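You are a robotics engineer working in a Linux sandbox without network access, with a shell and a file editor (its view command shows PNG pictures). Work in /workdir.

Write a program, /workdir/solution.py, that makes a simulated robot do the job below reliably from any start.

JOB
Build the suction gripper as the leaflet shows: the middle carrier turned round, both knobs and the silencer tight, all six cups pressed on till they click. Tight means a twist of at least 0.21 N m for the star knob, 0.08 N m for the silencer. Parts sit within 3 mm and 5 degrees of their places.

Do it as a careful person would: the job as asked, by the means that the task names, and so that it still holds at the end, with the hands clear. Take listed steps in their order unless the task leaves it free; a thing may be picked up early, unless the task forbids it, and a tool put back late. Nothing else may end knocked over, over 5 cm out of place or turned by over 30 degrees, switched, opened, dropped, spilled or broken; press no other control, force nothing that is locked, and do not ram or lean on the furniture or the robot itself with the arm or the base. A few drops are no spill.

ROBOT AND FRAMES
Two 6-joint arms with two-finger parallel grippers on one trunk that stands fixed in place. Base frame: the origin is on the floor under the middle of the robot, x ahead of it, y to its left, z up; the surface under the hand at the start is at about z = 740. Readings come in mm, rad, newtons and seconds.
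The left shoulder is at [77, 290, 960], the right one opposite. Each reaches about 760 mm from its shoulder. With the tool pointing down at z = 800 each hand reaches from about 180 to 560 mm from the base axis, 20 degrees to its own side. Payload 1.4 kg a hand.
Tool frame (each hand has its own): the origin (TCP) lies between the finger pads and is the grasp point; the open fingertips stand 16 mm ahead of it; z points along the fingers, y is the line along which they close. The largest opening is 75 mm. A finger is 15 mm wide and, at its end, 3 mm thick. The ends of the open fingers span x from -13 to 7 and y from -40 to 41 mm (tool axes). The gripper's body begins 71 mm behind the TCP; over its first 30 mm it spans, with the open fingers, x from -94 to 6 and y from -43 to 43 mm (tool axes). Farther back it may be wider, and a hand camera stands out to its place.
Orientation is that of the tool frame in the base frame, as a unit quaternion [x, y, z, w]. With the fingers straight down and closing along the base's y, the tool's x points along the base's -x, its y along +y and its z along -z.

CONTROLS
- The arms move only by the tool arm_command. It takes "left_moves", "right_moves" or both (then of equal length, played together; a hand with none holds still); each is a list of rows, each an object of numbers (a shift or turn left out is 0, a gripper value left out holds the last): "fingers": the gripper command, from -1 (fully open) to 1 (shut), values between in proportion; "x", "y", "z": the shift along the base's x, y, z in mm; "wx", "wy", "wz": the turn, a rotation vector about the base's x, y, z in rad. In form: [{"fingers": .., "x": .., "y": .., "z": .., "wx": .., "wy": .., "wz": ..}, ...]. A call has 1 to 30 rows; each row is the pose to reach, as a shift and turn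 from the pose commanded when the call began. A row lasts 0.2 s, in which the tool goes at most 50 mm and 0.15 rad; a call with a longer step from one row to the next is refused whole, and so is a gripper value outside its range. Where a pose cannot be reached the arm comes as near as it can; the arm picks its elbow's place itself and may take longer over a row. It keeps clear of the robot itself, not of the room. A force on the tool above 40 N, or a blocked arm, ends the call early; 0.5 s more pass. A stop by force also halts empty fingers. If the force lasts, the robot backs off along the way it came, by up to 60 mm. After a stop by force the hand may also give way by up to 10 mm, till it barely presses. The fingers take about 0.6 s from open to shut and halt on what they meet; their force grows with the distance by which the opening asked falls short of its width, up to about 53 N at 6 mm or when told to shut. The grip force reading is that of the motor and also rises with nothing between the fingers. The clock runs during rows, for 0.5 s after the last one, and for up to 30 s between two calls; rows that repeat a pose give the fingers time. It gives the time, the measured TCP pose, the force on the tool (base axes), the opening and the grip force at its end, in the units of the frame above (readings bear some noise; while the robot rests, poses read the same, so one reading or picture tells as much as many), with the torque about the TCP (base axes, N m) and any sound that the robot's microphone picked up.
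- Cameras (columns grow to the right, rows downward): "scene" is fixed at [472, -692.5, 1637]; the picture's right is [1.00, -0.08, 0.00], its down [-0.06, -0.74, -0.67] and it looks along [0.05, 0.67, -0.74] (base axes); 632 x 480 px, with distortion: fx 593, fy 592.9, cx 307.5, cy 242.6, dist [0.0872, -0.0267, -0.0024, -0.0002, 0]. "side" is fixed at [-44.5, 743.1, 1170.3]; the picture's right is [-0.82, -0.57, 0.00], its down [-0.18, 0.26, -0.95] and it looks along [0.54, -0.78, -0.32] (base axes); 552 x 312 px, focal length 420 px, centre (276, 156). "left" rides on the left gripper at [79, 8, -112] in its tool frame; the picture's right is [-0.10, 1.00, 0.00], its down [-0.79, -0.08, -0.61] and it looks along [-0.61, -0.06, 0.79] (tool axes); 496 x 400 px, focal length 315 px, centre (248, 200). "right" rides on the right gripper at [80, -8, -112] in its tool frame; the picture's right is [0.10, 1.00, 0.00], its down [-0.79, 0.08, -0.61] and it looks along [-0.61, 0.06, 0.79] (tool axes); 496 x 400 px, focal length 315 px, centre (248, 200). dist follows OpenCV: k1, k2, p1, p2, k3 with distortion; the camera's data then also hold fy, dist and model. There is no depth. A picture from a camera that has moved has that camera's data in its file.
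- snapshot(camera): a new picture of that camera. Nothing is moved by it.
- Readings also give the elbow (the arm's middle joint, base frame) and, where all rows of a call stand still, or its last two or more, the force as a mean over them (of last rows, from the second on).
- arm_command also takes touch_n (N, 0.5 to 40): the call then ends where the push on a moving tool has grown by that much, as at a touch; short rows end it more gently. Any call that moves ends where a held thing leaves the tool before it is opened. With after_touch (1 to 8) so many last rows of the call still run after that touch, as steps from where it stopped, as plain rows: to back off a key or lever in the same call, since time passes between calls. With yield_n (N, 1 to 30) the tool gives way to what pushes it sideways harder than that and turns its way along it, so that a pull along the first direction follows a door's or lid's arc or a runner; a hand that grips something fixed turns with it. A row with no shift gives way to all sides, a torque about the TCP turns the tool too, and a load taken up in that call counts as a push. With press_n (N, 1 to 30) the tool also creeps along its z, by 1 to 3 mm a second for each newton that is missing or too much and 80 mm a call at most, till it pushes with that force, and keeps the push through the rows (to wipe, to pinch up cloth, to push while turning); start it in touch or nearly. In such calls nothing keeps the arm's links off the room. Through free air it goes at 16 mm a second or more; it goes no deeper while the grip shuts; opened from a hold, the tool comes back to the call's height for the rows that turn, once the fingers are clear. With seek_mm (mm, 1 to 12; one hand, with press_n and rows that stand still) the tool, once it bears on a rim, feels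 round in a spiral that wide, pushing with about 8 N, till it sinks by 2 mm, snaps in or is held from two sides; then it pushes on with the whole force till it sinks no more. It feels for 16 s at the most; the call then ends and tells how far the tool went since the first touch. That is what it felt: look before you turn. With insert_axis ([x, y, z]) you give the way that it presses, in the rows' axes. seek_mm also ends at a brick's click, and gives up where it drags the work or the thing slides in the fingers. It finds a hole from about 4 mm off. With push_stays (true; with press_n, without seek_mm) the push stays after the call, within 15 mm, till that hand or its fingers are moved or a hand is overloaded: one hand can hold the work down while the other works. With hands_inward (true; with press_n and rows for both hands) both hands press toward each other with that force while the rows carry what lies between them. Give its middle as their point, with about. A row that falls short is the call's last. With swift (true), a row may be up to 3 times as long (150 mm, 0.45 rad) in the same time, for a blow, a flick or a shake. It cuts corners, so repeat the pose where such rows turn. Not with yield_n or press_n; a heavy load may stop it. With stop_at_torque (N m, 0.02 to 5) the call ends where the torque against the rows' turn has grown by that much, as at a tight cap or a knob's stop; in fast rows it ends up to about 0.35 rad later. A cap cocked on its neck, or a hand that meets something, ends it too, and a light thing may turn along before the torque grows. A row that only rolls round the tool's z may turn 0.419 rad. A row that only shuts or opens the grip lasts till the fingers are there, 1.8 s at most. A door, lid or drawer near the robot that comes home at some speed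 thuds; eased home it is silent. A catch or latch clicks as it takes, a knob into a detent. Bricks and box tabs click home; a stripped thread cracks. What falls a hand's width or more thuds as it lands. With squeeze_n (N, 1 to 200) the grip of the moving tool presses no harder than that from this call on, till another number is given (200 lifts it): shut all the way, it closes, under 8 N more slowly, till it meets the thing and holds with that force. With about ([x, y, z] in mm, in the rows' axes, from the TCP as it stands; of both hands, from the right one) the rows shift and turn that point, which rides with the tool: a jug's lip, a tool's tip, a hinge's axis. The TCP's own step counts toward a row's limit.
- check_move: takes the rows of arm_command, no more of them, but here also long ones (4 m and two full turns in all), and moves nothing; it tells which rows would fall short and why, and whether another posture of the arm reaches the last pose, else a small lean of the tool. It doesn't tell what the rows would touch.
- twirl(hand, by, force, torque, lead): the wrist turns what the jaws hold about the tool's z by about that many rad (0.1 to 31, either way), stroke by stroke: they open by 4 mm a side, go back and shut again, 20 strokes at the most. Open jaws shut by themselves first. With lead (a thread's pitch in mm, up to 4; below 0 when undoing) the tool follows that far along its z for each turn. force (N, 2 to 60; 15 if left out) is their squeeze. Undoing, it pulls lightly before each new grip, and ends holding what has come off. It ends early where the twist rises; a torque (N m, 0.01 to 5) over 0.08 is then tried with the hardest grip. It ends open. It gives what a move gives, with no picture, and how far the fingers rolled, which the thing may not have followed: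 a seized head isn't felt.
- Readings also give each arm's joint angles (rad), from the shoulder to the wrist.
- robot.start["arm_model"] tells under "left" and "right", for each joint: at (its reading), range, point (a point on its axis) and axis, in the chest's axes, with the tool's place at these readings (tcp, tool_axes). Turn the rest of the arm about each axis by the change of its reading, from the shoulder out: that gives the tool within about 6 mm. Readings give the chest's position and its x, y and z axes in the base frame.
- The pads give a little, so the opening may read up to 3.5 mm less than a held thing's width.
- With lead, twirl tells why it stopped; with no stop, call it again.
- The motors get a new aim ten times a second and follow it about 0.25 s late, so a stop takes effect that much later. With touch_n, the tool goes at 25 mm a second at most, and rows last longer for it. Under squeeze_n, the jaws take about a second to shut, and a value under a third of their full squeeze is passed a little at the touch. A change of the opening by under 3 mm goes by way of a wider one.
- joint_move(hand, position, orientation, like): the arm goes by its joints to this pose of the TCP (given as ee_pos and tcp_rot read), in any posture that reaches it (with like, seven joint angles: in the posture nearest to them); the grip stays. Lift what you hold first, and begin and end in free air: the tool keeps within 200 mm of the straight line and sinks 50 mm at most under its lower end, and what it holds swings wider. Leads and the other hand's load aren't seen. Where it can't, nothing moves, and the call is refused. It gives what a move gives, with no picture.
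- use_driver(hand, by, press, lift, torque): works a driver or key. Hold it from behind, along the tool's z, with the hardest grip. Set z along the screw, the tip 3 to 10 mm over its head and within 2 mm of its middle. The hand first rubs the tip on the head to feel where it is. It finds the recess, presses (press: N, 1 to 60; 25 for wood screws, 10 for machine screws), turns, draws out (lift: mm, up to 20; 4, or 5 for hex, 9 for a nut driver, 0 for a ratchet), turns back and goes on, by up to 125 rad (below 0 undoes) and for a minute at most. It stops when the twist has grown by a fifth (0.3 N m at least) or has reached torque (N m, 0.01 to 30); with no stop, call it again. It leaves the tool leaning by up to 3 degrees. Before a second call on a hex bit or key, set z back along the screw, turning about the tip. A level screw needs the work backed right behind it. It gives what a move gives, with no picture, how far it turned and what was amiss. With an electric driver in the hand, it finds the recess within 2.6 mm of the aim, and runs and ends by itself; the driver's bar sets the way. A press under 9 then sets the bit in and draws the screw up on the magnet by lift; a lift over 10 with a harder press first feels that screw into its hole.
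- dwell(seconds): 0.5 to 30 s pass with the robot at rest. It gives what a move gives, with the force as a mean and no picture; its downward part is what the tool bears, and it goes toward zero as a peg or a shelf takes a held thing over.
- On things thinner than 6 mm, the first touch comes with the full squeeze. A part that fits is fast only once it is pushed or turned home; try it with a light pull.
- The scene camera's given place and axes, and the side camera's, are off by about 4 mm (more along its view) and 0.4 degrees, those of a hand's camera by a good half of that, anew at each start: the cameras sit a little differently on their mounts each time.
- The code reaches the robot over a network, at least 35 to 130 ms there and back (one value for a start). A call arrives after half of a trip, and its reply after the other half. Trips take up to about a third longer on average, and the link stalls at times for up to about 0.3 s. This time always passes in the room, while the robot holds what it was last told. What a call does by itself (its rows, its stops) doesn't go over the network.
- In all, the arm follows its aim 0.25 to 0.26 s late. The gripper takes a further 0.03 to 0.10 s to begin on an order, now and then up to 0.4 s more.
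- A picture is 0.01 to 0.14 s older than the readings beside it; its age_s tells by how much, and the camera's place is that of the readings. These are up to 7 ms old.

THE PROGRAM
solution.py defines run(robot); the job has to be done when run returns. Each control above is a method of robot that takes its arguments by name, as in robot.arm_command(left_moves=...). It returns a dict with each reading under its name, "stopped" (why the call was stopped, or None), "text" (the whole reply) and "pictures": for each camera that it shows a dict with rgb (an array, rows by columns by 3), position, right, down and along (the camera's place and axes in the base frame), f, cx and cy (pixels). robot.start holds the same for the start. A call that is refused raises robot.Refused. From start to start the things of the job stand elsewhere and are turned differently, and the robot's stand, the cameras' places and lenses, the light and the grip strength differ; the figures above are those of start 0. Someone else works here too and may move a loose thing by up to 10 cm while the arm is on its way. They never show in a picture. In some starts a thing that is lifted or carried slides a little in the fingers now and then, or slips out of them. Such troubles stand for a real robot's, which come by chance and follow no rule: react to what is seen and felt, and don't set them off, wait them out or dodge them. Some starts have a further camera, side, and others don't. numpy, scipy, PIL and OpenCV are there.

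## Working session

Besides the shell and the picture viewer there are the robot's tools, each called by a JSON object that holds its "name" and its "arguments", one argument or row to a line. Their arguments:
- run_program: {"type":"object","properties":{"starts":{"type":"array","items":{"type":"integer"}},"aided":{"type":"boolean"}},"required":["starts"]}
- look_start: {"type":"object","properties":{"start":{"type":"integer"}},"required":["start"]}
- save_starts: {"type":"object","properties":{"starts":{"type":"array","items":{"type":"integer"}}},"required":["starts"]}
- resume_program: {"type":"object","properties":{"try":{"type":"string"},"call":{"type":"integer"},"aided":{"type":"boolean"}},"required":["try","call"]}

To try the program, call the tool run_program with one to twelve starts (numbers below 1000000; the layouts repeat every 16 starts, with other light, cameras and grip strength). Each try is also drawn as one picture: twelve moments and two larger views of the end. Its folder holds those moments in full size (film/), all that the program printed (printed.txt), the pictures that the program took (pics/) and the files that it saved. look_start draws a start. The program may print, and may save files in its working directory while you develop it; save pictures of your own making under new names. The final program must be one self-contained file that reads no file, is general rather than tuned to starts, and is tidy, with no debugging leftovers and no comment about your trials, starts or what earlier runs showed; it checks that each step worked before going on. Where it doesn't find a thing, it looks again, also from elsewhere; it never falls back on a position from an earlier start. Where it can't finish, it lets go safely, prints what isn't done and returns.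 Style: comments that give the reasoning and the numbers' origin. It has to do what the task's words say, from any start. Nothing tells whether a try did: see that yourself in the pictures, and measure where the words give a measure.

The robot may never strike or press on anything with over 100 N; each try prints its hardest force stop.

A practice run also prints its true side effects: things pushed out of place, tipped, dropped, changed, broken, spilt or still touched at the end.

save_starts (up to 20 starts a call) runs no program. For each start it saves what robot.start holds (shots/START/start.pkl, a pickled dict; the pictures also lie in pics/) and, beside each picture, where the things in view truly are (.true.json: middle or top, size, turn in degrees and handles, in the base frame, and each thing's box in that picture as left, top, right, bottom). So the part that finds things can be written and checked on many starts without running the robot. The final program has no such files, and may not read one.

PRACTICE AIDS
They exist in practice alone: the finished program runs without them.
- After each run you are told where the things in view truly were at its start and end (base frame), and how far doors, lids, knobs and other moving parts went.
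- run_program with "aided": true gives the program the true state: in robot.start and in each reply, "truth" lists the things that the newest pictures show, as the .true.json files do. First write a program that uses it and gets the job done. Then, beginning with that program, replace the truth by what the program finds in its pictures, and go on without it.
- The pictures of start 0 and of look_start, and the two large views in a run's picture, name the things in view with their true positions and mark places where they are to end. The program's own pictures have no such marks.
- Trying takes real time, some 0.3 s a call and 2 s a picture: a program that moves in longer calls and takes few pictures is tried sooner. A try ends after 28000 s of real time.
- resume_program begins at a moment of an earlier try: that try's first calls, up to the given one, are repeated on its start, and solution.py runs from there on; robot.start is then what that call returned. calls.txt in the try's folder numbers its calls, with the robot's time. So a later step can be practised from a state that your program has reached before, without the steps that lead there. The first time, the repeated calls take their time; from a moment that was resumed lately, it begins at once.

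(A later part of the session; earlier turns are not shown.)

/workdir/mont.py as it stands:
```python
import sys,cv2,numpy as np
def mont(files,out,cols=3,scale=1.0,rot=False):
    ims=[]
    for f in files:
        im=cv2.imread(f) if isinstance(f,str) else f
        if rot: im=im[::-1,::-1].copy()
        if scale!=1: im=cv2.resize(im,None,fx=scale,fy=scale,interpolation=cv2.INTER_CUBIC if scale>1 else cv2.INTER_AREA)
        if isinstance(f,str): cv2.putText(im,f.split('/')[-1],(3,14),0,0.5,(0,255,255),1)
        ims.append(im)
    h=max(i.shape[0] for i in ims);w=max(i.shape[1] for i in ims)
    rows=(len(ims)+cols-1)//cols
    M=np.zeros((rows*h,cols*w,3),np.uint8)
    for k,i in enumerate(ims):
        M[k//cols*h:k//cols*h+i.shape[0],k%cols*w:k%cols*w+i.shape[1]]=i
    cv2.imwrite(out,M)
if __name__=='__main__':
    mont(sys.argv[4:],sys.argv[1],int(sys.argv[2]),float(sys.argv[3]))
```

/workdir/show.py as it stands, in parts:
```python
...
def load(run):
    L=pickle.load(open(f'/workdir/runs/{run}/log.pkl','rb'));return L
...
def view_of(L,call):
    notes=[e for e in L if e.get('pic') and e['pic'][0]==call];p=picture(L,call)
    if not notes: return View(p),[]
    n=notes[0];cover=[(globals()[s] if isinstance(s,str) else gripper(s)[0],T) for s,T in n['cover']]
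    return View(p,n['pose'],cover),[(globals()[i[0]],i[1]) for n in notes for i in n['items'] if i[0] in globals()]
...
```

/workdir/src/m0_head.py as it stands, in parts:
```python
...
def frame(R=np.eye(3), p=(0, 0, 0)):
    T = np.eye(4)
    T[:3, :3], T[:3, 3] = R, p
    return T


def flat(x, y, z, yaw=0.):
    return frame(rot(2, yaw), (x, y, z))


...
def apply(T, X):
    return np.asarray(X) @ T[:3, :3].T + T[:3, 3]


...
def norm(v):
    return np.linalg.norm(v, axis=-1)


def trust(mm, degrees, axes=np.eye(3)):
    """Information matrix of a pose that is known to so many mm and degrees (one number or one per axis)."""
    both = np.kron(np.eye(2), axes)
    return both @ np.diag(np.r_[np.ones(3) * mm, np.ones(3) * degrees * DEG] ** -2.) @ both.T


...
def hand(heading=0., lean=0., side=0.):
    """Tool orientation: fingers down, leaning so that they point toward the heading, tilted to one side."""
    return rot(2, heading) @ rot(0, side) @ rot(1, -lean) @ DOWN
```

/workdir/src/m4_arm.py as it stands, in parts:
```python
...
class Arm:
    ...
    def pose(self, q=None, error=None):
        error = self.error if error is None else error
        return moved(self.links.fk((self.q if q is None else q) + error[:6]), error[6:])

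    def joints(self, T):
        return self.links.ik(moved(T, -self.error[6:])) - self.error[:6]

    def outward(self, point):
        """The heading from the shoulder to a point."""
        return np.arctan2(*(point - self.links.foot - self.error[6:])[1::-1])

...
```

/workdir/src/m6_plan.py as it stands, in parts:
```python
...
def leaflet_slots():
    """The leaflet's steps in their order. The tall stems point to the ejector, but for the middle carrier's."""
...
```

```bash
cd /workdir; export OMP_NUM_THREADS=1; cat > c4.py <<'E'
from show import *
L=load(sys.argv[1]);side=sys.argv[2]
np.set_printoptions(precision=0,suppress=True,linewidth=220,formatter={'float':lambda x:'%7.1f'%x})
class R: pass
r=R();r.start=L[0]['reply'];A=Arm(r,side)
print(A.links.limits*1e3)
calls={e['call']:e for e in L if e['tag']=='call'}
for e in L:
    if e['tag']=='play' and e['side']==side:
        c=calls[e['call']]
        print(e['call'],len(c['kw'][side+'_moves']),'aim',e['aim']*1e3,'lag',(e['aim']-e['q'])*1e3,np.array(c['reply'][side+'_joint angles'])*1e3)
E
python3 c4.py 008_start0 right; python3 - <<'E'
import pickle
L=pickle.load(open('/workdir/runs/008_start0/log.pkl','rb'))
for e in L:
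    if e['tag']=='call' and e['call'] in (13,187): print(e['reply']['text'])
E
cat runs/008_start9/lines.txt | cut -c1-200 | grep -v -E "survey|calibrate|learn|in hand| base "
```

```text
[[-2583.2 -1536.0  -205.2 -4437.3 -1535.9 -2059.5]
 [ 3019.3  2059.4  2814.2 -1365.5  1535.9  2059.5]]
5 22 aim [  648.3   546.0  1129.8 -2116.1     7.1    -7.0] lag [   -0.4    13.1   -11.1    -8.7    -3.6    -2.0] [  649.0   532.0     0.0  1382.0   794.0  1560.0     5.0]
7 15 aim [  529.0   569.5  1315.9 -2336.8    51.0 -1137.4] lag [   -4.2     8.7    14.8   -17.3     6.3   -10.8] [  532.0   560.0     0.0  1543.0   581.0  1525.0  1127.0]
9 28 aim [  726.5   535.3  1315.7 -2341.6   -60.7  1148.0] lag [    3.5   -13.8    -3.1    -1.5    -1.8    11.7] [  723.0   548.0     0.0  1560.0   560.0  1628.0 -1136.0]
11 16 aim [  624.8   392.2  1670.8 -2814.7     9.3     0.9] lag [   -4.2   -17.3     9.0    -7.3     4.7    -7.1] [  630.0   408.0     0.0  1904.0    93.0  1567.0    -9.0]
13 24 aim [  624.2  1177.9     4.9 -1110.8    -7.7     2.0] lag [   -2.1   130.2  -246.8   249.3    -0.8    -4.7] [  627.0  1047.0     0.0   494.0  1539.0  1578.0    -7.0]
16 21 aim [ -563.4    89.5  1494.1 -1497.7    10.6   571.4] lag [  -41.5    35.0   -60.1   118.4   -44.5    47.8] [ -522.0    56.0     0.0  1794.0  1286.0  1517.0  -524.0]
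187 15 aim [  253.2   840.4  1062.5 -2124.1  -173.0  -376.5] lag [  -24.0    11.0   -62.7   140.1    40.2     3.8] [  276.0   829.0     0.0  1367.0   637.0  1782.0   379.0]
189 5 aim [  231.8   962.9  1000.7 -2191.1  -116.0  -354.0] lag [  -37.7     4.7   -45.0   144.1    58.3    24.9] [  271.0   958.0     0.0  1286.0   567.0  1745.0   380.0]
191 4 aim [  225.5  1013.4   959.3 -2217.5   -99.7  -349.6] lag [  -37.3     0.6   -36.1   145.2    56.6    23.8] [  264.0  1012.0     0.0  1237.0   538.0  1728.0   374.0]
192 3 aim [  225.5  1013.4   959.3 -2217.5   -99.7  -349.6] lag [  -37.0     0.9   -35.8   144.0    58.3    23.2] [  262.0  1012.0     0.0  1236.0   539.0  1728.0   374.0]
clock: 44.5
left_ee_pos: [249.4, 449.8, 979.0]
left_tcp_rot: [0.0, 1.0, -0.004, -0.008]
left_ft_force: [1.5, 1.3, 0.9]
left_ft_torque: [-0.04, 0.04, -0.03]
left_gripper_width: 75.2
left_finger_force: 0.0
left_joint angles: [-0.569, 0.033, 0.0, 1.799, 1.326, 1.573, -0.569]
left_elbow: [87.8, 317.2, 1220.9]
right_ee_pos: [435.3, -30.2, 916.9]
right_tcp_rot: [-0.311, 0.95, 0.006, 0.03]
right_ft_force: [4.6, 3.6, 2.8]
right_ft_torque: [0.01, -0.01, 0.08]
right_gripper_width: 75.1
right_finger_force: 0.0
right_joint angles: [0.627, 1.047, 0.0, 0.494, 1.539, 1.578, -0.007]
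right_elbow: [260.6, -153.0, 1089.6]
right hand out of reach, approached as far as the arm can: row 19 (row 19: joint 4 at its end (1 is at the shoulder); short by 6.0 mm and 0.035 rad)
right joints allow a turn about the tool's z of: [2.094, -2.094]
chest position: [-0.2, -0.1, 959.9]
chest axes: [[1.0, 0.0, 0.0], [0.0, 1.0, 0.0], [0.0, 0.0, 1.0]]
clock: 360.0
left_ee_pos: [237.0, 462.2, 986.9]
left_tcp_rot: [0.0, 0.998, 0.024, 0.053]
left_ft_force: [3.2, 2.1, 2.1]
left_mean force: [2.75, 1.53, 1.63]
left_ft_torque: [-0.06, 0.06, -0.04]
left_gripper_width: 32.4
left_finger_force: 0.1
left_joint angles: [-0.649, -0.098, 0.0, 1.88, 1.246, 1.545, -0.649]
left_elbow: [54.4, 296.6, 1224.7]
right_ee_pos: [529.5, -186.5, 802.7]
right_tcp_rot: [0.067, 0.98, -0.05, 0.179]
right_ft_force: [-5.6, -1.8, 0.2]
right_mean force: [-7.99, -2.99, 0.29]
right_ft_torque: [0.01, 0.07, 0.04]
right_gripper_width: 47.9
right_finger_force: 0.0
right_joint angles: [0.276, 0.829, 0.0, 1.367, 0.637, 1.782, 0.379]
right_elbow: [266.8, -239.1, 1137.9]
right joints allow a turn about the tool's z of: [1.571, -2.443]
chest position: [-0.2, -0.1, 959.9]
chest axes: [[1.0, 0.0, 0.0], [0.0, 1.0, 0.0], [0.0, 0.0, 1.0]]
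1 synced  lag=[  3.4 -10.1   4.7  -3.4 -19.8  -9.5]
2 synced  lag=[  7.9 -10.2  10.3  -8.9   1.   -5.9]
4 mount (0.89 289 0.00) gap=[ 0.1  1.8 -0.2  0.2 -0.2 -0.2]
15 mount (0.86 278 0.00) gap=[-1.9  0.9  0.3  0.1 -0.2 -0.1]
26 == prepared  (80 s)
26 plan  direct=1.10 take=[0. 4.] final=1.10
26 plan  side=left at=[418.3 284.9] lean=25.00 tilt=0.00 spot=False
28 sight (0.79 284 0.67) gap=[ 2.   2.5 -3.9  0.4  0.1  0.5]
30 sight (0.77 340 0.70) gap=[-0.4 -1.1  0.5  0.2  0.  -0.1]
32 grip  width=21.50 force=51.50 miss=[ 1.1  0.5 -0.9  0.1  0.1  0. ]
35 == above right carrier  (98 s)
36 off  off=[-3.5  4.3 25.   1.1  1.   0.4]
38 off  off=[-2.8  2.1 11.6 -0.   0.5 -0.1]
44 aimed  step=[ 0.   3.8  0.  -0.1 -1.1 -0.8]
45 dipped  depth=3.03 miss=[ 0.7  0.2 -3.  -0.4 -0.2  0.1] force=None
46 lowered  miss=[ 1.2 -0.1 -2.2 -0.3 -0.4  0.1] force=[ 1.6 -1.6  3.1]
47 off  off=[ 1.1 -0.1  0.1  0.1 -0.3  0.1]
50 == done right carrier  (117 s)
50 plan  direct=9.43 take=[0. 4.] final=0.00
50 plan  side=left at=[358.2 172. ] lean=20.00 tilt=0.00 spot=[370. 160.]
52 sight (0.77 294 0.66) gap=[ 0.9  0.5 -3.9  0.1  0.2  0.4]
54 sight (0.75 346 0.65) gap=[-1.1 -2.5  0.9 -0.2  0.2 -0.3]
56 grip  width=21.70 force=51.20 miss=[ 2.2 -1.1  0.5 -0.3 -0.4  0.2]
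61 down  miss=[-1.   0.7 -1.3 -0.2  0.3  0.2]
64 plan  direct=0.00 take=[0.  0.1] final=0.00
64 plan  side=left at=[368.9 160.6] lean=20.00 tilt=0.00 spot=False
67 sight (0.85 311 0.66) gap=[-1.3 -0.8 -3.2  0.5  0.3 -0.3]
69 sight (0.66 290 0.53) gap=[-0.8 -1.8  1.1  0.8 -0.1 -0.4]
71 grip  width=21.50 force=50.80 miss=[-0.8 -0.9 -1.4 -0.1  0.  -0.1]
74 == above middle carrier  (174 s)
75 off  off=[-3.3  3.7 28.5  0.2 -0.  -0. ]
77 off  off=[-4.2  1.7 10.1  0.3  0.7 -0.1]
78 aimed  step=[ 0.  -0.   0.  -0.1 -0.  -4.1]
79 dipped  depth=6.06 miss=[ 1.4 -0.  -6.1  0.3 -0.3  0.1] force=None
80 lowered  miss=[ 2.2  0.4 -0.7  0.3 -0.4  0.3] force=[ 2.6 -1.9  5.2]
81 off  off=[ 0.9 -0.2  0.   0.2 -0.2  0.1]
84 == done middle carrier  (190 s)
84 plan  direct=1.10 take=[ 0. inf] final=1.10
84 plan  side=left at=[520.2 211.8] lean=25.00 tilt=0.00 spot=False
86 sight (0.78 285 0.65) gap=[ 3.6  2.  -3.6  0.3 -0.2  0.6]
88 sight (0.73 328 0.68) gap=[-0.6 -1.3  1.3  0.1 -0.2 -0.1]
90 grip  width=21.50 force=50.70 miss=[ 3.3 -1.6  1.6 -0.  -0.4  0. ]
93 == above left carrier  (210 s)
94 off  off=[-2.8  4.1 28.5  0.1  0.8  0.2]
96 off  off=[ 1.2  0.7 14.5  0.  -0.3 -0. ]
99 aimed  step=[ 0.   0.9  0.   0.1 -1.6  0.2]
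100 dipped  depth=1.09 miss=[-0.1  0.5 -1.1 -0.1 -0.   0. ] force=None
103 off  off=[ 1.5 -1.5 17.2 -0.5 -0.8  0. ]
109 aimed  step=[ 0.  11.7  0.   0.4  1.6 -3.1]
110 dipped  depth=2.08 miss=[-1.9  0.6 -2.1  0.1 -0.3  0.2] force=None
113 off  off=[-0.2 -0.6 13.8 -0.2 -0.4 -0.2]
117 aimed  step=[ 0.   6.3  0.  -0.1 -1.4  2.1]
118 dipped  depth=2.62 miss=[ 1.6 -0.2 -2.6  0.1 -0.5 -0.2] force=None
121 off  off=[ 0.5 -1.9 15.  -0.5 -0.4 -0.2]
124 aimed  step=[ 0.   4.8  0.   1.2  0.5 -1.9]
125 dipped  depth=2.19 miss=[ 1.8 -0.2 -2.2  0.1 -0.8  0.3] force=None
128 off  off=[-1.  -0.6 13.8 -0.2 -0.4 -0.3]
136 aimed  step=[ 0.   2.8  0.  -2.1  0.   2.9]
137 dipped  depth=0.79 miss=[-0.9  0.  -0.8  0.4 -0.5 -0.3] force=None
140 off  off=[ 0.9 -3.1 15.8 -0.3 -0.1 -0.1]
144 aimed  step=[ 0.   4.7  0.   1.4 -1.6  1.3]
145 dipped  depth=0.56 miss=[-0.6  1.3 -0.6  1.2 -0.2  0.1] force=None
148 off  off=[ 0.4 -1.4 16.1 -0.  -0.8 -0.1]
152 aimed  step=[ 0.   9.8  0.   0.5  0.8 -0.6]
153 dipped  depth=1.77 miss=[-1.6 -1.  -1.8  0.4 -0.3 -0.3] force=None
156 off  off=[ 1.8 -1.6 16.2 -0.3 -0.8 -0.2]
159 aimed  step=[ 0.   8.3  0.  -1.3  0.6 -2.5]
160 dipped  depth=3.05 miss=[ 1.3 -0.2 -3.  -0.5 -0.2  0.2] force=None
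161 lowered  miss=[ 1.2 -1.  -1.4 -0.4 -0.5  0.2] force=[-2.2  0.9  3.3]
162 off  off=[ 1.3  0.1 -0.2 -0.7 -0.1  0.4]
165 == done left carrier  (305 s)
165 plan  direct=4.75 take=[4.1 inf] final=0.13
165 plan  side=left at=[665. 215.] lean=25.00 tilt=14.00 spot=False
167 sight (0.92 343 0.70) gap=[ 4.1  1.3 -3.4  0.7 -0.9 -0.1]
169 sight (0.78 355 0.63) gap=[ 0.6 -4.  -0.1  0.2 -1.  -0.1]
171 grip  width=17.30 force=51.10 miss=[ 6.1 -0.3  7.6 -0.  -1.   0.3]
174 == above clamp bar  (325 s)
175 off  off=[-3.6  2.2 43.2  0.7  0.1  0.1]
177 off  off=[-0.7 -0.  25.4  0.5 -0.3 -0.1]
179 aimed  step=[ 0.   1.   0.  -0.2 -0.1  1.6]
180 dipped  depth=5.03 miss=[ 0.4 -0.1 -5.   0.5 -0.5 -0.4] force=None
181 lowered  miss=[ 0.7 -0.6 -1.   0.3 -0.3 -0.3] force=[ 3.5 -1.4  4.7]
182 off  off=[ 0.4  7.9 -0.7  0.6 -0.1 -0.5]
185 == done clamp bar  (342 s)
185 plan  direct=1.69 take=[inf  0.] final=1.69
185 plan  side=right at=[ 586.3 -217. ] lean=20.00 tilt=0.00 spot=False
188 sight (0.65 138 0.44) gap=[ 2.   0.5 -4.1 -0.  -0.1 -3.6]
190 sight (0.64 156 0.42) gap=[ 0.5 -2.6 -0.2 -0.2 -0.2 -1.9]
192 grip  width=28.40 force=51.70 miss=[ 2.1  0.5 -1.3 -0.1 -0.7  0.1]
195 == above right knob  (363 s)
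196 off  off=[-2.6 -3.2 34.6  0.  -0.1 -0. ]
198 off  off=[-1.1 -1.4 14.3  0.4 -0.2 -0. ]
203 aimed  step=[ 0.  -2.   0.   1.4  0.4  1.9]
204 dipped  depth=1.21 miss=[ 0.1 -0.1 -1.2  0.6 -0.6 -0.1] force=None
205 off  off=[ 0.1  0.8 10.8  0.9 -0.4 -0. ]
205 == on right knob  (379 s)
```

```bash
cd /workdir; export OMP_NUM_THREADS=1; cat > k8.py <<'E'
from show import *
L=load('008_start9')
class R: pass
r=R();r.start=L[0]['reply'];A={s:Arm(r,s) for s in('left','right')}
np.set_printoptions(precision=2,suppress=True,linewidth=200)
K=A['left'].links;print(K.foot,K.out,K.upper,K.fore,K.drop,K.wrist,K.limits)
for name,p,side in [('right knob',(500,-59,828+15),'right'),('left knob',(500,119,843),'left'),('left knob',(500,119,843),'right'),('sil',(597,30,799+34),'right'),('sil',(597,30,833),'left')]:
    a=A[side];p=np.array(p,float)
    for dz in (0,12):
      out=[]
      for lean in (0,5,10,15,20,25,30,35,40):
        R_=hand(a.outward(p),lean*DEG);T=frame(R_,p+UP*dz-R_@PADS)
        q=a.joints(T);out.append('%d:%.2f/%.2f'%(lean,q[2],K.limits[1][3]-q[3]))
      print(name,side,dz,' '.join(out))
E
python3 k8.py; python3 - <<'E'
import pickle
for n in (0,5,9):
    s=pickle.load(open(f'/workdir/shots/{n}/start.pkl','rb'));print(s['chest position'],s['chest axes'])
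E
cat geo.json | head -50; sed -n 1,60p runs/008_start9/printed.txt
```

```text
[ 60.  299.9 960.1] 20.047942537826675 264.0335016621943 252.223333575623 74.07808479627155 [ -44.02    0.02 -166.29] [[-3.02 -1.54 -0.21 -4.44 -1.54 -2.06]
 [ 2.58  2.06  2.81 -1.37  1.54  2.06]]
right knob right 0 0:0.00/-0.04 5:0.00/0.03 10:0.49/0.36 15:0.76/0.57 20:0.96/0.76 25:1.13/0.93 30:1.28/1.09 35:1.42/1.26 40:1.54/1.42
right knob right 12 0:0.00/-0.06 5:0.00/0.01 10:0.44/0.31 15:0.73/0.53 20:0.93/0.72 25:1.11/0.89 30:1.26/1.05 35:1.40/1.22 40:1.52/1.38
left knob left 0 0:0.00/-0.05 5:0.56/0.30 10:0.80/0.50 15:0.99/0.67 20:1.16/0.84 25:1.30/1.00 30:1.44/1.15 35:1.56/1.31 40:1.68/1.47
left knob left 12 0:0.00/-0.07 5:0.51/0.26 10:0.76/0.46 15:0.96/0.63 20:1.13/0.80 25:1.28/0.96 30:1.41/1.11 35:1.54/1.27 40:1.66/1.43
left knob right 0 0:0.00/0.00 5:0.00/0.08 10:0.00/0.15 15:0.00/0.23 20:0.00/0.32 25:0.00/0.40 30:0.08/0.54 35:0.59/0.89 40:0.83/1.11
left knob right 12 0:0.00/-0.02 5:0.00/0.06 10:0.00/0.13 15:0.00/0.21 20:0.00/0.30 25:0.00/0.38 30:0.00/0.47 35:0.55/0.85 40:0.80/1.07
sil right 0 0:0.00/0.02 5:0.00/0.10 10:0.00/0.18 15:0.00/0.26 20:0.00/0.34 25:0.00/0.43 30:0.00/0.52 35:0.18/0.71 40:0.60/1.03
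sil right 12 0:0.00/0.00 5:0.00/0.08 10:0.00/0.16 15:0.00/0.24 20:0.00/0.32 25:0.00/0.41 30:0.00/0.50 35:0.00/0.59 40:0.57/0.99
sil left 0 0:0.00/0.01 5:0.00/0.09 10:0.00/0.17 15:0.00/0.25 20:0.00/0.33 25:0.00/0.42 30:0.38/0.70 35:0.70/0.96 40:0.91/1.17
sil left 12 0:0.00/-0.00 5:0.00/0.07 10:0.00/0.15 15:0.00/0.23 20:0.00/0.31 25:0.00/0.40 30:0.32/0.65 35:0.67/0.92 40:0.88/1.13
[-0.2, -0.1, 959.9] [[1.0, -0.0004, 0.0], [0.0004, 1.0, 0.0], [0.0, 0.0, 1.0]]
[-0.1, -0.1, 959.8] [[1.0, -0.0004, 0.0], [0.0004, 1.0, 0.0], [0.0, 0.0, 1.0]]
[-0.0, -0.1, 960.1] [[1.0, -0.0004, 0.0], [0.0004, 1.0, 0.0], [0.0, 0.0, 1.0]]
{"sp": 50, "hx": 51.22572368476633, "hy": 103.54881824192462, "sy": 89.04081392172235, "sh": 39.6805554384795, "sr": 3.4527551534403553, "px": 20.79871988412276, "ph": 10.062960201416514, "pr": 2.382881373368385, "nx": 97.04342359186717, "nz": 6.826444163808647, "nr": 4.777088269293646, "ex": 110.39181544327998, "ey": 11.91234826314877, "ez": -0.9465032258366485, "th": 18.255299274840073, "dr": 6.944679915141352, "eb": -22.869003810176764, "pc": 0.7, "sc": 0.7, "nc": 0.7, "lx": 35, "l0": -3, "l1": -15, "c_w": 11.035005680049622, "c_h": 15.82888255157271, "c_l": 50, "c_hx": 20.957361411642708, "c_hr": 2.885726765846086, "c_sx": 39.07962424366716, "c_nr": 8.5, "c_nh": 4, "c_r1": 6.567711465285252, "c_z1": 25.63167367167032, "c_t1": 33.03055636950286, "c_p1": 3.62085028539349, "c_r2": 5.269613173853369, "c_z2": 43.49321779608778, "c_t2": 50.629192620305815, "c_p2": 1.9866617469701437, "c_c": 0.6, "b_l": 103, "b_w": 8.971329337933083, "b_h": 11.433713396289999, "b_x": 89.07103649358352, "b_r": 4.515309887924167, "p_x": 71.43895221221595, "p_y": 46.47756141504972, "p_h": 9.724096458850651, "p_s": 45, "p_r": 24.01864936250306, "L_n": 6.764395705449515, "L_z1": 10.00384778274551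, "L_r1": 13.357946328948755, "L_z2": 12.97225074057507, "L_r2": 9.347008647975462, "L_z3": 17.551220430472128, "L_r3": 13.495534421798697, "L_z4": 23.3, "L_h": 24, "S_n": 5.730290969389168, "S_z1": 8.446715260851107, "S_r1": 9.333590646545009, "S_z2": 11.482670101078554, "S_r2": 7.5902882278772665, "S_z3": 15.592639144396701, "S_r3": 9.29541006382301, "S_z4": 18.3, "S_h": 19, "k_hr": 9.585640971553126, "k_z": 8.431640792949326, "k_h": 22, "k_r": 17, "k_i": 14, "k_b": 6.905407765522776, "k_o": 3.844947363652791, "s_r": 11.171108602700613, "s_z": 9.93937026353497, "s_h": 45, "s_b": 11.22396367592015, "f_x0": 5.7828334845902845, "f_y0": 23.95696186907727, "f_z0": -51.66174651282446, "f_x1": 5.702291910000275, "f_y1": 7.686268742770891, "f_z1": -12.500979114003666, "f_x2": 5.542545927147863, "f_y2": 2.6989550470079102, "f_z2": 15.616119540226867, "f_x3": 4.692886854056471, "f_y3": -0.016537415460536806, "f_z3": 15.417068184752804, "f_x4": -7.121332531009987, "f_y4": -0.3425733758968803, "f_z4": 12.720440555103822, "f_x5": -45.84259655041842, "f_y5": 1.3605279095388876, "f_z5": -29.305479762279365, "k_m": 15.42527934839617, "k_v": 13.83196227678354, "k_t": 21.137654894764772, "k_e": 22.3, "s_t": 43.5, "s_u": 10}calls 205 real 379 s
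```

View /workdir/runs/008_start9/film.png

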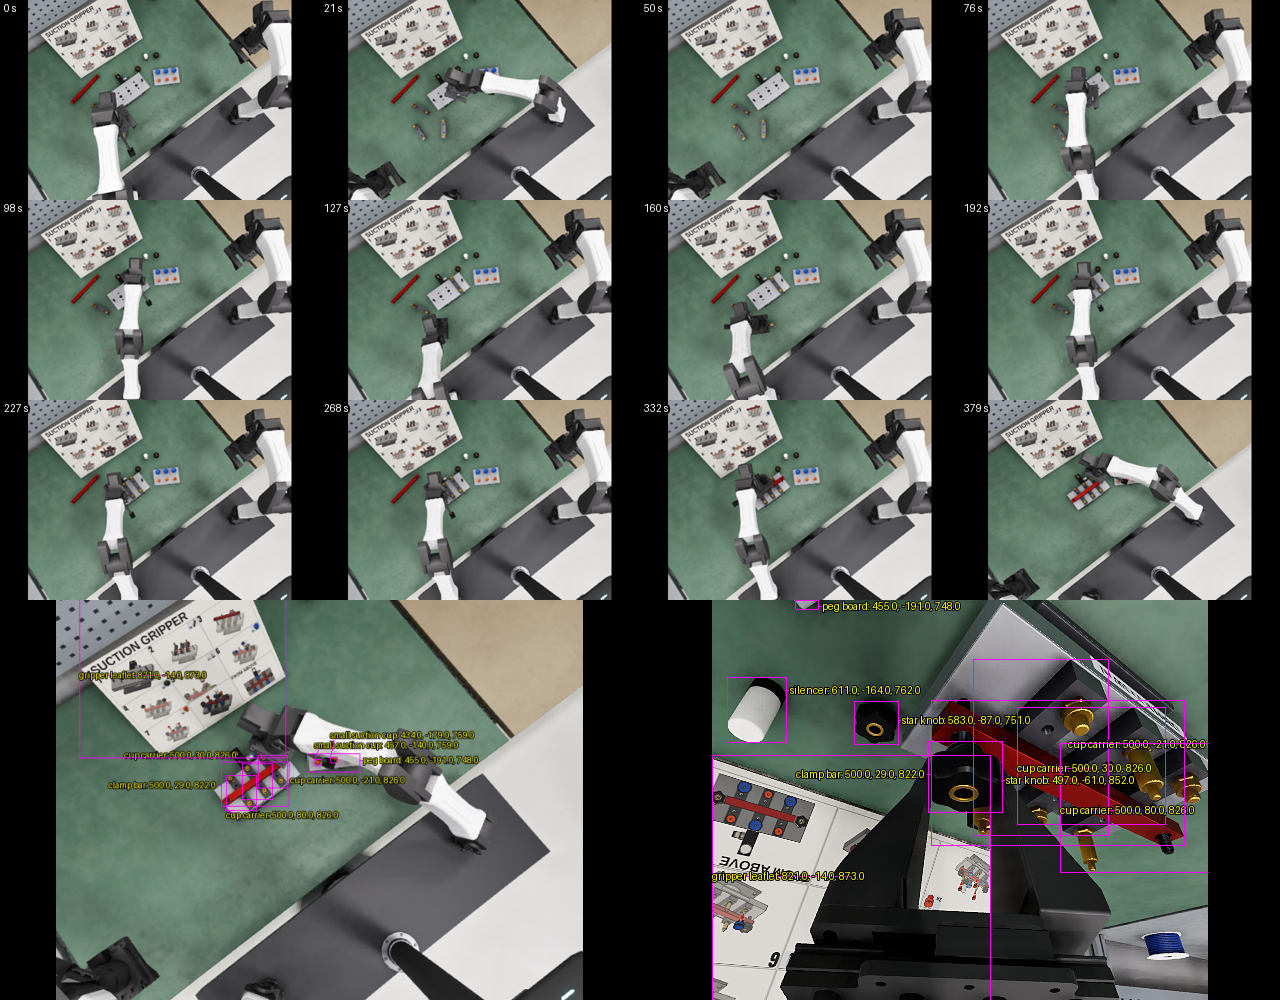

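```bash
cd /workdir; export OMP_NUM_THREADS=1; sed -n '/^185 ==/,$p' runs/008_start9/lines.txt; python3 show.py 008_start9 190 194 198 205; cat dv.py; python3 - <<'E'
import pickle
L=pickle.load(open('/workdir/runs/008_start9/log.pkl','rb'))
for e in L:
    if e['tag']=='call' and e['call']>=188 and e['reply'].get('truth'):
        print(e['call'],e['name'],[t for t in e['reply']['truth'] if 'knob' in str(t)][:2] if isinstance(e['reply']['truth'],list) else str(e['reply']['truth'])[:1500])
E
```

```text
185 == done clamp bar  (342 s)
185 plan  direct=1.69 take=[inf  0.] final=1.69
185 plan  side=right at=[ 586.3 -217. ] lean=20.00 tilt=0.00 spot=False
188 sight (0.65 138 0.44) gap=[ 2.   0.5 -4.1 -0.  -0.1 -3.6]
190 sight (0.64 156 0.42) gap=[ 0.5 -2.6 -0.2 -0.2 -0.2 -1.9]
192 grip  width=28.40 force=51.70 miss=[ 2.1  0.5 -1.3 -0.1 -0.7  0.1]
194 in hand (0.74 155 0.43) gap=[ 0.4  0.   0.2 -2.6 -2.  -7.3]
195 == above right knob  (363 s)
196 in hand (0.75 157 0.48) gap=[-0.3 -0.   0.3  0.2 -0.4 -0. ]
196 base (0.77 1516 0.00) gap=[-0.4  1.6 -1.3  0.2  0.2  0.6]
196 off  off=[-2.6 -3.2 34.6  0.  -0.1 -0. ]
198 in hand (0.76 159 0.51) gap=[-0.3  0.1  0.3 -0.2 -0.3  0.1]
198 base (0.74 1429 0.00) gap=[-0.9  1.8 -2.   0.2  0.3  0.7]
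198 off  off=[-1.1 -1.4 14.3  0.4 -0.2 -0. ]
203 aimed  step=[ 0.  -2.   0.   1.4  0.4  1.9]
204 dipped  depth=1.21 miss=[ 0.1 -0.1 -1.2  0.6 -0.6 -0.1] force=None
205 in hand (0.77 157 0.53) gap=[-0.1  0.1  0.1 -0.2 -0.  -0. ]
205 base (0.73 1412 0.00) gap=[-0.6  0.9 -2.4  0.   0.2  0.5]
205 off  off=[ 0.1  0.8 10.8  0.9 -0.4 -0. ]
205 == on right knob  (379 s)
import pickle,json,glob,time,sys,os
for f in sorted(x[:-3] for x in os.listdir('/workdir/src') if x[0]=='m'): exec(open(f'/workdir/src/{f}.py').read())
from mont import mont
np.set_printoptions(precision=1,suppress=True,linewidth=200)
def draw(view,items,s=2,im=None):
    im=cv2.resize(view.rgb[:,:,::-1],None,fx=s,fy=s,interpolation=cv2.INTER_CUBIC) if im is None else im
    for shape,T,others in items:
        X,D=view.outline(shape,T,others)
        if not len(X): continue
        uv,n=view.normals(T,X,D);off,mag=view.nearest_edges(uv,n,1.5)
        for p,o,m in zip(uv,off,mag):
            cv2.circle(im,tuple(np.round(((p+.5)*s-.5)*8).astype(int)),3,(0,255,255) if m>0 and abs(o)<.8 else (255,0,255),-1,cv2.LINE_AA,3)
    return im
def truth(st):
    th={}
    for f in glob.glob(f'/workdir/shots/{st}/pics/*true.json'):
        j=json.load(open(f))
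        for t in (j if isinstance(j,list) else j['things']): th[t['name'],tuple(t['centre'])]=t
    return list(th.values())
def classes(v):
    im=np.zeros_like(v.rgb)+np.uint8([0,110,0])
    for c,k in dict(pale=(255,255,255),dark=(0,0,0),blue=(255,0,0),orange=(0,140,255),red=(0,0,255),brass=(0,255,255)).items(): im[v.mask(c)]=k
    return im
188 snapshot [{'name': 'star knob', 'centre': [583.0, -87.0, 751.0], 'size': [29.0, 34.0, 22.0], 'yaw': -75.0, 'tilt': 0, 'foot_top_z': [740.0, 762.0]}, {'name': 'star knob', 'centre': [586.0, -219.0, 751.0], 'size': [29.0, 34.0, 22.0], 'yaw': -57.0, 'tilt': 0, 'foot_top_z': [740.0, 762.0]}]
189 arm_command [{'name': 'star knob', 'centre': [583.0, -87.0, 751.0], 'size': [29.0, 34.0, 22.0], 'yaw': -75.0, 'tilt': 0, 'foot_top_z': [740.0, 762.0]}, {'name': 'star knob', 'centre': [586.0, -219.0, 751.0], 'size': [29.0, 34.0, 22.0], 'yaw': -57.0, 'tilt': 0, 'foot_top_z': [740.0, 762.0]}]
190 snapshot [{'name': 'star knob', 'centre': [583.0, -87.0, 751.0], 'size': [29.0, 34.0, 22.0], 'yaw': -75.0, 'tilt': 0, 'foot_top_z': [740.0, 762.0]}, {'name': 'star knob', 'centre': [586.0, -219.0, 751.0], 'size': [29.0, 34.0, 22.0], 'yaw': -57.0, 'tilt': 0, 'foot_top_z': [740.0, 762.0]}]
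191 arm_command [{'name': 'star knob', 'centre': [583.0, -87.0, 751.0], 'size': [29.0, 34.0, 22.0], 'yaw': -75.0, 'tilt': 0, 'foot_top_z': [740.0, 762.0]}, {'name': 'star knob', 'centre': [586.0, -219.0, 751.0], 'size': [29.0, 34.0, 22.0], 'yaw': -57.0, 'tilt': 0, 'foot_top_z': [740.0, 762.0]}]
192 arm_command [{'name': 'star knob', 'centre': [583.0, -87.0, 751.0], 'size': [29.0, 34.0, 22.0], 'yaw': -75.0, 'tilt': 0, 'foot_top_z': [740.0, 762.0]}, {'name': 'star knob', 'centre': [587.0, -218.0, 751.0], 'size': [29.0, 34.0, 22.0], 'yaw': -50.0, 'tilt': 1, 'foot_top_z': [740.0, 763.0]}]
193 arm_command [{'name': 'star knob', 'centre': [583.0, -87.0, 751.0], 'size': [29.0, 34.0, 22.0], 'yaw': -75.0, 'tilt': 0, 'foot_top_z': [740.0, 762.0]}, {'name': 'star knob', 'centre': [584.0, -219.0, 771.0], 'size': [29.0, 34.0, 22.0], 'yaw': -50.0, 'tilt': 0, 'foot_top_z': [760.0, 782.0]}]
194 snapshot [{'name': 'star knob', 'centre': [583.0, -87.0, 751.0], 'size': [29.0, 34.0, 22.0], 'yaw': -75.0, 'tilt': 0, 'foot_top_z': [740.0, 762.0]}, {'name': 'star knob', 'centre': [584.0, -219.0, 771.0], 'size': [29.0, 34.0, 22.0], 'yaw': -50.0, 'tilt': 0, 'foot_top_z': [760.0, 782.0]}]
195 arm_command [{'name': 'star knob', 'centre': [583.0, -87.0, 751.0], 'size': [29.0, 34.0, 22.0], 'yaw': -75.0, 'tilt': 0, 'foot_top_z': [740.0, 762.0]}, {'name': 'star knob', 'centre': [494.0, -65.0, 876.0], 'size': [29.0, 34.0, 22.0], 'yaw': 0.0, 'tilt': 3, 'foot_top_z': [864.0, 888.0]}]
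196 snapshot [{'name': 'star knob', 'centre': [583.0, -87.0, 751.0], 'size': [29.0, 34.0, 22.0], 'yaw': -75.0, 'tilt': 0, 'foot_top_z': [740.0, 762.0]}, {'name': 'star knob', 'centre': [494.0, -65.0, 876.0], 'size': [29.0, 34.0, 22.0], 'yaw': 0.0, 'tilt': 3, 'foot_top_z': [864.0, 888.0]}]
197 arm_command [{'name': 'star knob', 'centre': [583.0, -87.0, 751.0], 'size': [29.0, 34.0, 22.0], 'yaw': -75.0, 'tilt': 0, 'foot_top_z': [740.0, 762.0]}, {'name': 'star knob', 'centre': [496.0, -63.0, 856.0], 'size': [29.0, 34.0, 22.0], 'yaw': -1.0, 'tilt': 3, 'foot_top_z': [844.0, 868.0]}]
198 snapshot [{'name': 'star knob', 'centre': [583.0, -87.0, 751.0], 'size': [29.0, 34.0, 22.0], 'yaw': -75.0, 'tilt': 0, 'foot_top_z': [740.0, 762.0]}, {'name': 'star knob', 'centre': [496.0, -63.0, 856.0], 'size': [29.0, 34.0, 22.0], 'yaw': -1.0, 'tilt': 3, 'foot_top_z': [844.0, 868.0]}]
199 arm_command [{'name': 'star knob', 'centre': [583.0, -87.0, 751.0], 'size': [29.0, 34.0, 22.0], 'yaw': -75.0, 'tilt': 0, 'foot_top_z': [740.0, 762.0]}, {'name': 'star knob', 'centre': [495.0, -63.0, 853.0], 'size': [29.0, 34.0, 22.0], 'yaw': -1.0, 'tilt': 3, 'foot_top_z': [841.0, 865.0]}]
200 arm_command [{'name': 'star knob', 'centre': [583.0, -87.0, 751.0], 'size': [29.0, 34.0, 22.0], 'yaw': -75.0, 'tilt': 0, 'foot_top_z': [740.0, 762.0]}, {'name': 'star knob', 'centre': [496.0, -62.0, 853.0], 'size': [29.0, 34.0, 22.0], 'yaw': -1.0, 'tilt': 2, 'foot_top_z': [841.0, 864.0]}]
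201 arm_command [{'name': 'star knob', 'centre': [583.0, -87.0, 751.0], 'size': [29.0, 34.0, 22.0], 'yaw': -75.0, 'tilt': 0, 'foot_top_z': [740.0, 762.0]}, {'name': 'star knob', 'centre': [497.0, -62.0, 852.0], 'size': [29.0, 34.0, 22.0], 'yaw': -1.0, 'tilt': 2, 'foot_top_z': [840.0, 864.0]}]
202 arm_command [{'name': 'star knob', 'centre': [583.0, -87.0, 751.0], 'size': [29.0, 34.0, 22.0], 'yaw': -75.0, 'tilt': 0, 'foot_top_z': [740.0, 762.0]}, {'name': 'star knob', 'centre': [498.0, -61.0, 852.0], 'size': [29.0, 34.0, 22.0], 'yaw': -1.0, 'tilt': 2, 'foot_top_z': [840.0, 864.0]}]
203 arm_command [{'name': 'star knob', 'centre': [583.0, -87.0, 751.0], 'size': [29.0, 34.0, 22.0], 'yaw': -75.0, 'tilt': 0, 'foot_top_z': [740.0, 762.0]}, {'name': 'star knob', 'centre': [497.0, -61.0, 852.0], 'size': [29.0, 34.0, 22.0], 'yaw': -1.0, 'tilt': 2, 'foot_top_z': [840.0, 864.0]}]
204 arm_command [{'name': 'star knob', 'centre': [583.0, -87.0, 751.0], 'size': [29.0, 34.0, 22.0], 'yaw': -75.0, 'tilt': 0, 'foot_top_z': [740.0, 762.0]}, {'name': 'star knob', 'centre': [497.0, -61.0, 852.0], 'size': [29.0, 34.0, 22.0], 'yaw': -1.0, 'tilt': 2, 'foot_top_z': [840.0, 864.0]}]
205 snapshot [{'name': 'star knob', 'centre': [583.0, -87.0, 751.0], 'size': [29.0, 34.0, 22.0], 'yaw': -75.0, 'tilt': 0, 'foot_top_z': [740.0, 762.0]}, {'name': 'star knob', 'centre': [497.0, -61.0, 852.0], 'size': [29.0, 34.0, 22.0], 'yaw': -1.0, 'tilt': 2, 'foot_top_z': [840.0, 864.0]}]
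```

View /workdir/v/a.png

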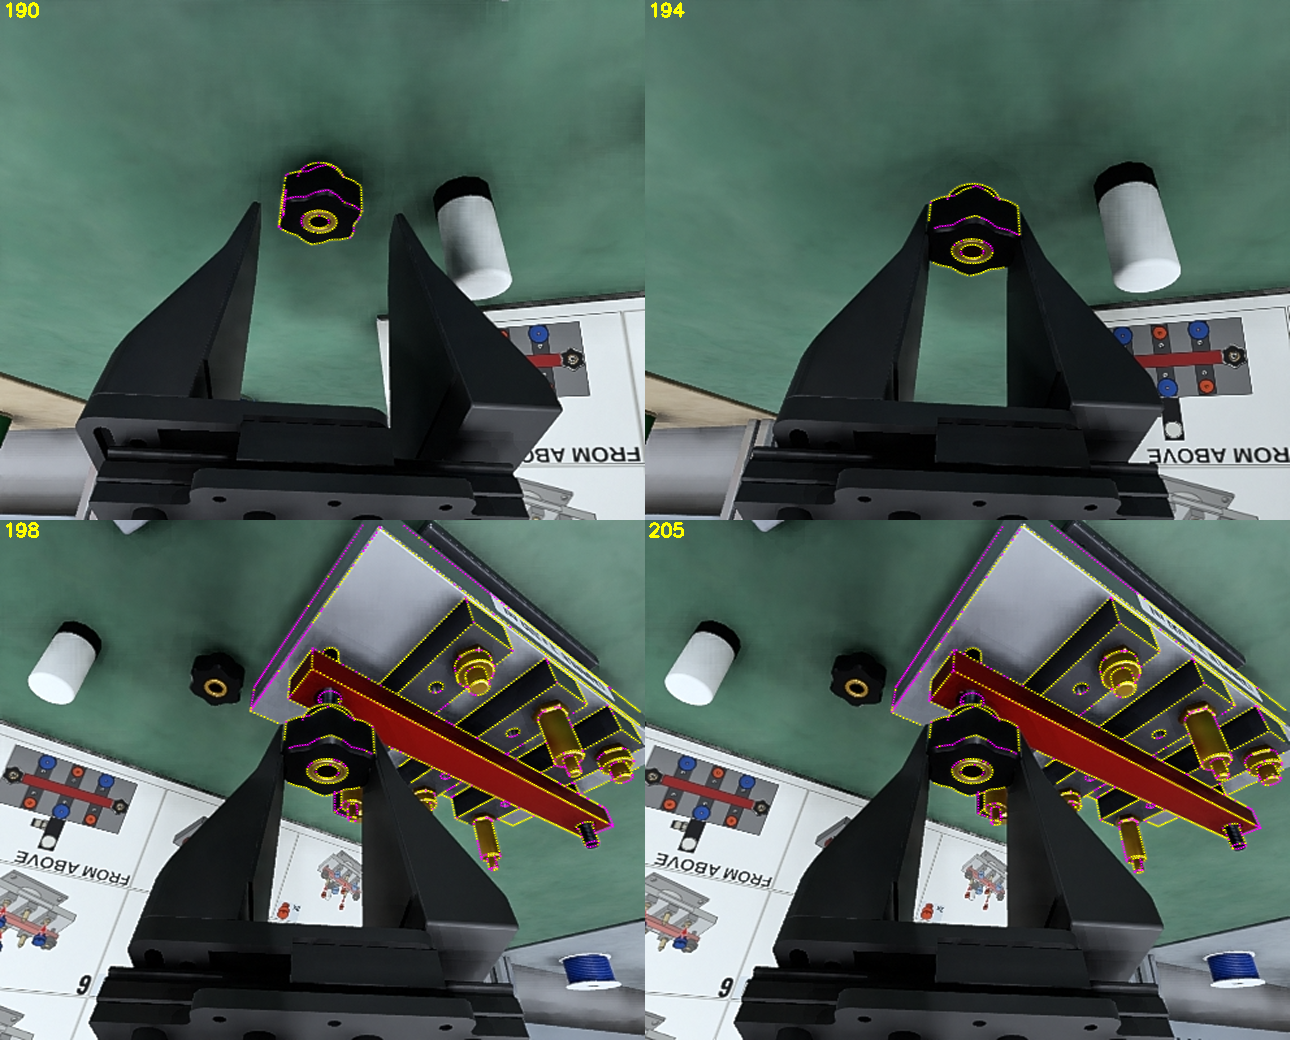

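```bash
cd /workdir; export OMP_NUM_THREADS=1; cat > e1.py <<'E'
from show import *
NAME={'CARRIER':'cup carrier','BAR':'clamp bar','KNOB':'star knob','SILENCER':'silencer','LARGE_CUP':'large suction cup','SMALL_CUP':'small suction cup'}
B=flat(500,30,800)
for run in sys.argv[1:]:
    L=load(run);calls={e['call']:e for e in L if e['tag']=='call'}
    print(run)
    for e in L:
        if e['tag']=='in hand':
            b=[x for x in L if x['tag']=='base' and x['call']==e['call']]
            if not b: continue
            name,T=e['items'][0][:2];rel=B@inv(b[0]['items'][0][1])@T
            mid=apply(rel,globals()[name].middle)
            tr=[t for t in calls[e['call']]['reply'].get('truth',[]) if t['name']==NAME[name]]
            if not tr: continue
            t=min(tr,key=lambda t:norm(mid-t['centre']))
            cam=(B@inv(b[0]['items'][0][1])@e['pose'])[:3,3];ray=(mid-cam)/norm(mid-cam);d=mid-t['centre']
            print(e['call'],name,'err',d,'along ray %.1f'%(d@ray),'perp %.1f'%norm(d-ray*(d@ray)),'tilt est %.1f true %d'%(np.degrees(np.arccos(rel[2,2])),t['tilt']))
E
python3 e1.py 008_start0 008_start2 008_start9 | awk 'NR%2==1'
```

```text
008_start0
42 CARRIER err [ 2.7  0.7 -1.2] along ray 3.0 perp 0.9 tilt est 0.6 true 1
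79 CARRIER err [ 2.   0.5 -1.4] along ray 2.4 perp 0.7 tilt est 1.0 true 1
90 CARRIER err [ 0.5 -0.4 -1.8] along ray 1.4 perp 1.3 tilt est 1.2 true 1
114 CARRIER err [ 1.6 -0.4 -2.3] along ray 2.8 perp 0.3 tilt est 0.1 true 0
127 CARRIER err [ 1.2 -0.9 -1.7] along ray 2.2 perp 0.7 tilt est 0.4 true 0
147 CARRIER err [ 1.  -0.  -1.9] along ray 2.1 perp 0.5 tilt est 0.6 true 0
170 BAR err [ 0.5 -2.1 -3. ] along ray 3.5 perp 1.3 tilt est 0.9 true 1
182 BAR err [-0.6 -1.5 -1.8] along ray 2.3 perp 0.8 tilt est 0.5 true 1
36 CARRIER err [ 2.5  0.2 -1.6] along ray 2.9 perp 0.5 tilt est 1.1 true 1
50 CARRIER err [ 2.3  0.3 -1.9] along ray 2.9 perp 0.9 tilt est 0.4 true 1
65 CARRIER err [ 2.5  0.1 -0.8] along ray 2.6 perp 0.4 tilt est 0.7 true 1
78 CARRIER err [ 2.1  0.3 -1.3] along ray 2.4 perp 0.6 tilt est 0.7 true 1
96 CARRIER err [ 1.2  0.8 -1.1] along ray 1.5 perp 1.0 tilt est 0.4 true 1
111 CARRIER err [ 1.9  0.3 -1.3] along ray 2.3 perp 0.5 tilt est 0.5 true 1
129 CARRIER err [ 2.3 -0.2 -1.6] along ray 2.8 perp 0.4 tilt est 0.8 true 1
138 CARRIER err [ 2.6  0.  -1.3] along ray 2.9 perp 0.3 tilt est 1.1 true 1
151 CARRIER err [ 1.4 -0.1 -1.1] along ray 1.8 perp 0.4 tilt est 0.1 true 0
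36 CARRIER err [ 2.   0.6 -0.6] along ray 2.0 perp 0.8 tilt est 1.4 true 1
47 CARRIER err [ 0.9  0.8 -0.5] along ray 1.0 perp 0.9 tilt est 0.4 true 1
77 CARRIER err [ 2.1  0.5 -1.5] along ray 2.6 perp 0.6 tilt est 0.8 true 0
94 CARRIER err [ 2.4  0.1 -1.2] along ray 2.7 perp 0.2 tilt est 0.8 true 1
103 CARRIER err [ 2.1 -0.3 -1.5] along ray 2.5 perp 0.5 tilt est 1.0 true 1
121 CARRIER err [ 2.3  0.4 -1.7] along ray 2.8 perp 0.7 tilt est 0.7 true 1
140 CARRIER err [ 2.8  0.  -1.9] along ray 3.3 perp 0.5 tilt est 0.3 true 0
156 CARRIER err [ 2.4 -0.4 -1.4] along ray 2.8 perp 0.4 tilt est 0.9 true 1
175 BAR err [ 0.3 -0.  -1.9] along ray 1.0 perp 1.6 tilt est 0.7 true 9
182 BAR err [ 0.5  8.8 -1.7] along ray -6.6 perp 6.1 tilt est 0.6 true 8
198 KNOB err [ 2.8  2.5 -2.6] along ray 4.5 perp 0.7 tilt est 0.4 true 3
```

```bash
cd /workdir; export OMP_NUM_THREADS=1; cat > e2.py <<'E'
from show import *
S=leaflet_slots()
for run in sys.argv[1:]:
    L=load(run);calls={e['call']:e for e in L if e['tag']=='call'}
    print(run)
    for e in [e for e in L if e['tag']=='base' and e.get('pic') and e['pic'][1]!='scene'][::3]:
        v,items=view_of(L,e['call']);B=e['items'][0][1];held=[i for i in items if i[0] in(CARRIER,BAR,KNOB)]
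        n={len(BASE.solids)+k*len(CARRIER.solids):k for k in range(4)}.get(len(globals()[e['items'][0][0]].solids),4)
        parts=[(s.kind.shape,B@s.pose) for s in S[:n]]
        fb=v.fit(BASE,B,trust(10,3),held+parts,reaches=(2,2,1.5,1.5,1.5,1.5))
        out=[]
        for p,s in zip(parts,S):
            o=held+[q for q in parts if q is not p]+[(BASE,B)]
            f=v.fit(p[0],fb.pose@s.pose,trust(10,.3),o,reaches=(2,2,1.5,1.5,1.5,1.5))
            d=gap(f.pose,fb.pose@s.pose)[:3];ray=f.pose[:3,3]-v.pose[:3,3];ray/=norm(ray)
            out.append('%s %d %.1f'%(d,f.hits,d@ray))
        print(e['call'],'base-asm',gap(fb.pose,B)*[1,1,1,57,57,57],fb.hits,' | '.join(out))
E
python3 e2.py 008_start0 008_start2 008_start9; python3 show.py 008_start9 38 47
```

```text
008_start0
40 base-asm [-0.  0.  0. -0. -0. -0.] 641 
79 base-asm [ 0.   0.1  0.  -0.1 -0.1 -0.1] 679 [ 2.2 -1.  -1.8] 321 3.0
101 base-asm [-0.3 -0.3  0.6  0.1  0.5  0.4] 710 [ 0.7  0.2 -0.8] 204 0.9
127 base-asm [-0.1  0.   0.3  0.1 -0.   0. ] 593 [ 1.7 -1.7 -2.1] 344 3.1 | [ 1.5 -0.8 -2.1] 297 2.7
156 base-asm [-0.   0.1  0.1  0.1 -0.1  0. ] 540 [ 1.6 -1.7 -1.7] 285 2.9 | [ 1.5 -0.8 -1.6] 310 2.3
182 base-asm [-0.1  0.8  0.5  0.   0.2 -0.3] 254 [ 1.1 -5.  -3. ] 17 5.8 | [ 0.2 -1.8 -1.4] 143 2.3 | [-0.3 -0.8 -0.6] 328 1.0
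008_start2
36 base-asm [ 0.  0. -0. -0. -0. -0.] 693 
58 base-asm [ 0. -0. -0.  0. -0.  0.] 710 
78 base-asm [ 0.  0.  0. -0. -0. -0.] 696 
109 base-asm [ 0.1  0.2 -0.1 -0.2 -0.2 -0.1] 696 [ 1.8 -1.2 -1.6] 344 2.6
129 base-asm [ 0.2  0.1 -0.2  0.  -0.2 -0. ] 488 [ 1.6 -1.7 -1. ] 207 2.5 | [-0.5  0.3  0.1] 157 -0.6
146 base-asm [ 0.2  0.  -0.2  0.  -0.2 -0. ] 522 [ 1.8 -1.7 -0.9] 198 2.6 | [-1.9  0.4  0.6] 242 -1.8
008_start9
36 base-asm [ 0.  0. -0. -0. -0. -0.] 670 
75 base-asm [ 0.   0.1  0.  -0.1 -0.2 -0.1] 693 [ 1.5 -0.8 -1.5] 335 2.2
94 base-asm [ 0.3  0.2 -0.3 -0.1 -0.4 -0.1] 464 [ 1.  -1.  -0.8] 220 1.6 | [ 1.  -0.7 -0.8] 336 1.5
113 base-asm [ 0.2  0.1 -0.2 -0.1 -0.3 -0.1] 520 [ 1.4 -1.1 -0.7] 203 1.9 | [ 1.3 -0.7 -0.7] 329 1.6
140 base-asm [ 0.2  0.1 -0.2 -0.1 -0.3 -0.1] 496 [ 1.2 -0.9 -0.6] 202 1.6 | [ 1.1 -0.5 -0.6] 322 1.3
162 base-asm [ 0.2  0.1 -0.2 -0.  -0.1 -0.1] 564 [ 1.  -0.8 -0.3] 150 1.3 | [ 1.6 -0.9 -0.8] 295 2.0
182 base-asm [-0.1  1.   0.   0.3 -0.  -0.6] 214 [ 1.5 -9.  -4.5] 26 10.0 | [-0.5 -2.3 -0.9] 221 2.4 | [-0.4 -0.9 -0.3] 393 0.8
205 base-asm [-0.5 -1.3  1.3 -0.4  0.9 -0.2] 448 [ 0.7  1.4 -2. ] 202 2.5 | [ 0.8  2.  -2.1] 187 3.0 | [ 0.9  2.7 -1.8] 198 3.4 | [ 1.   1.8 -2.4] 332 3.1
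```

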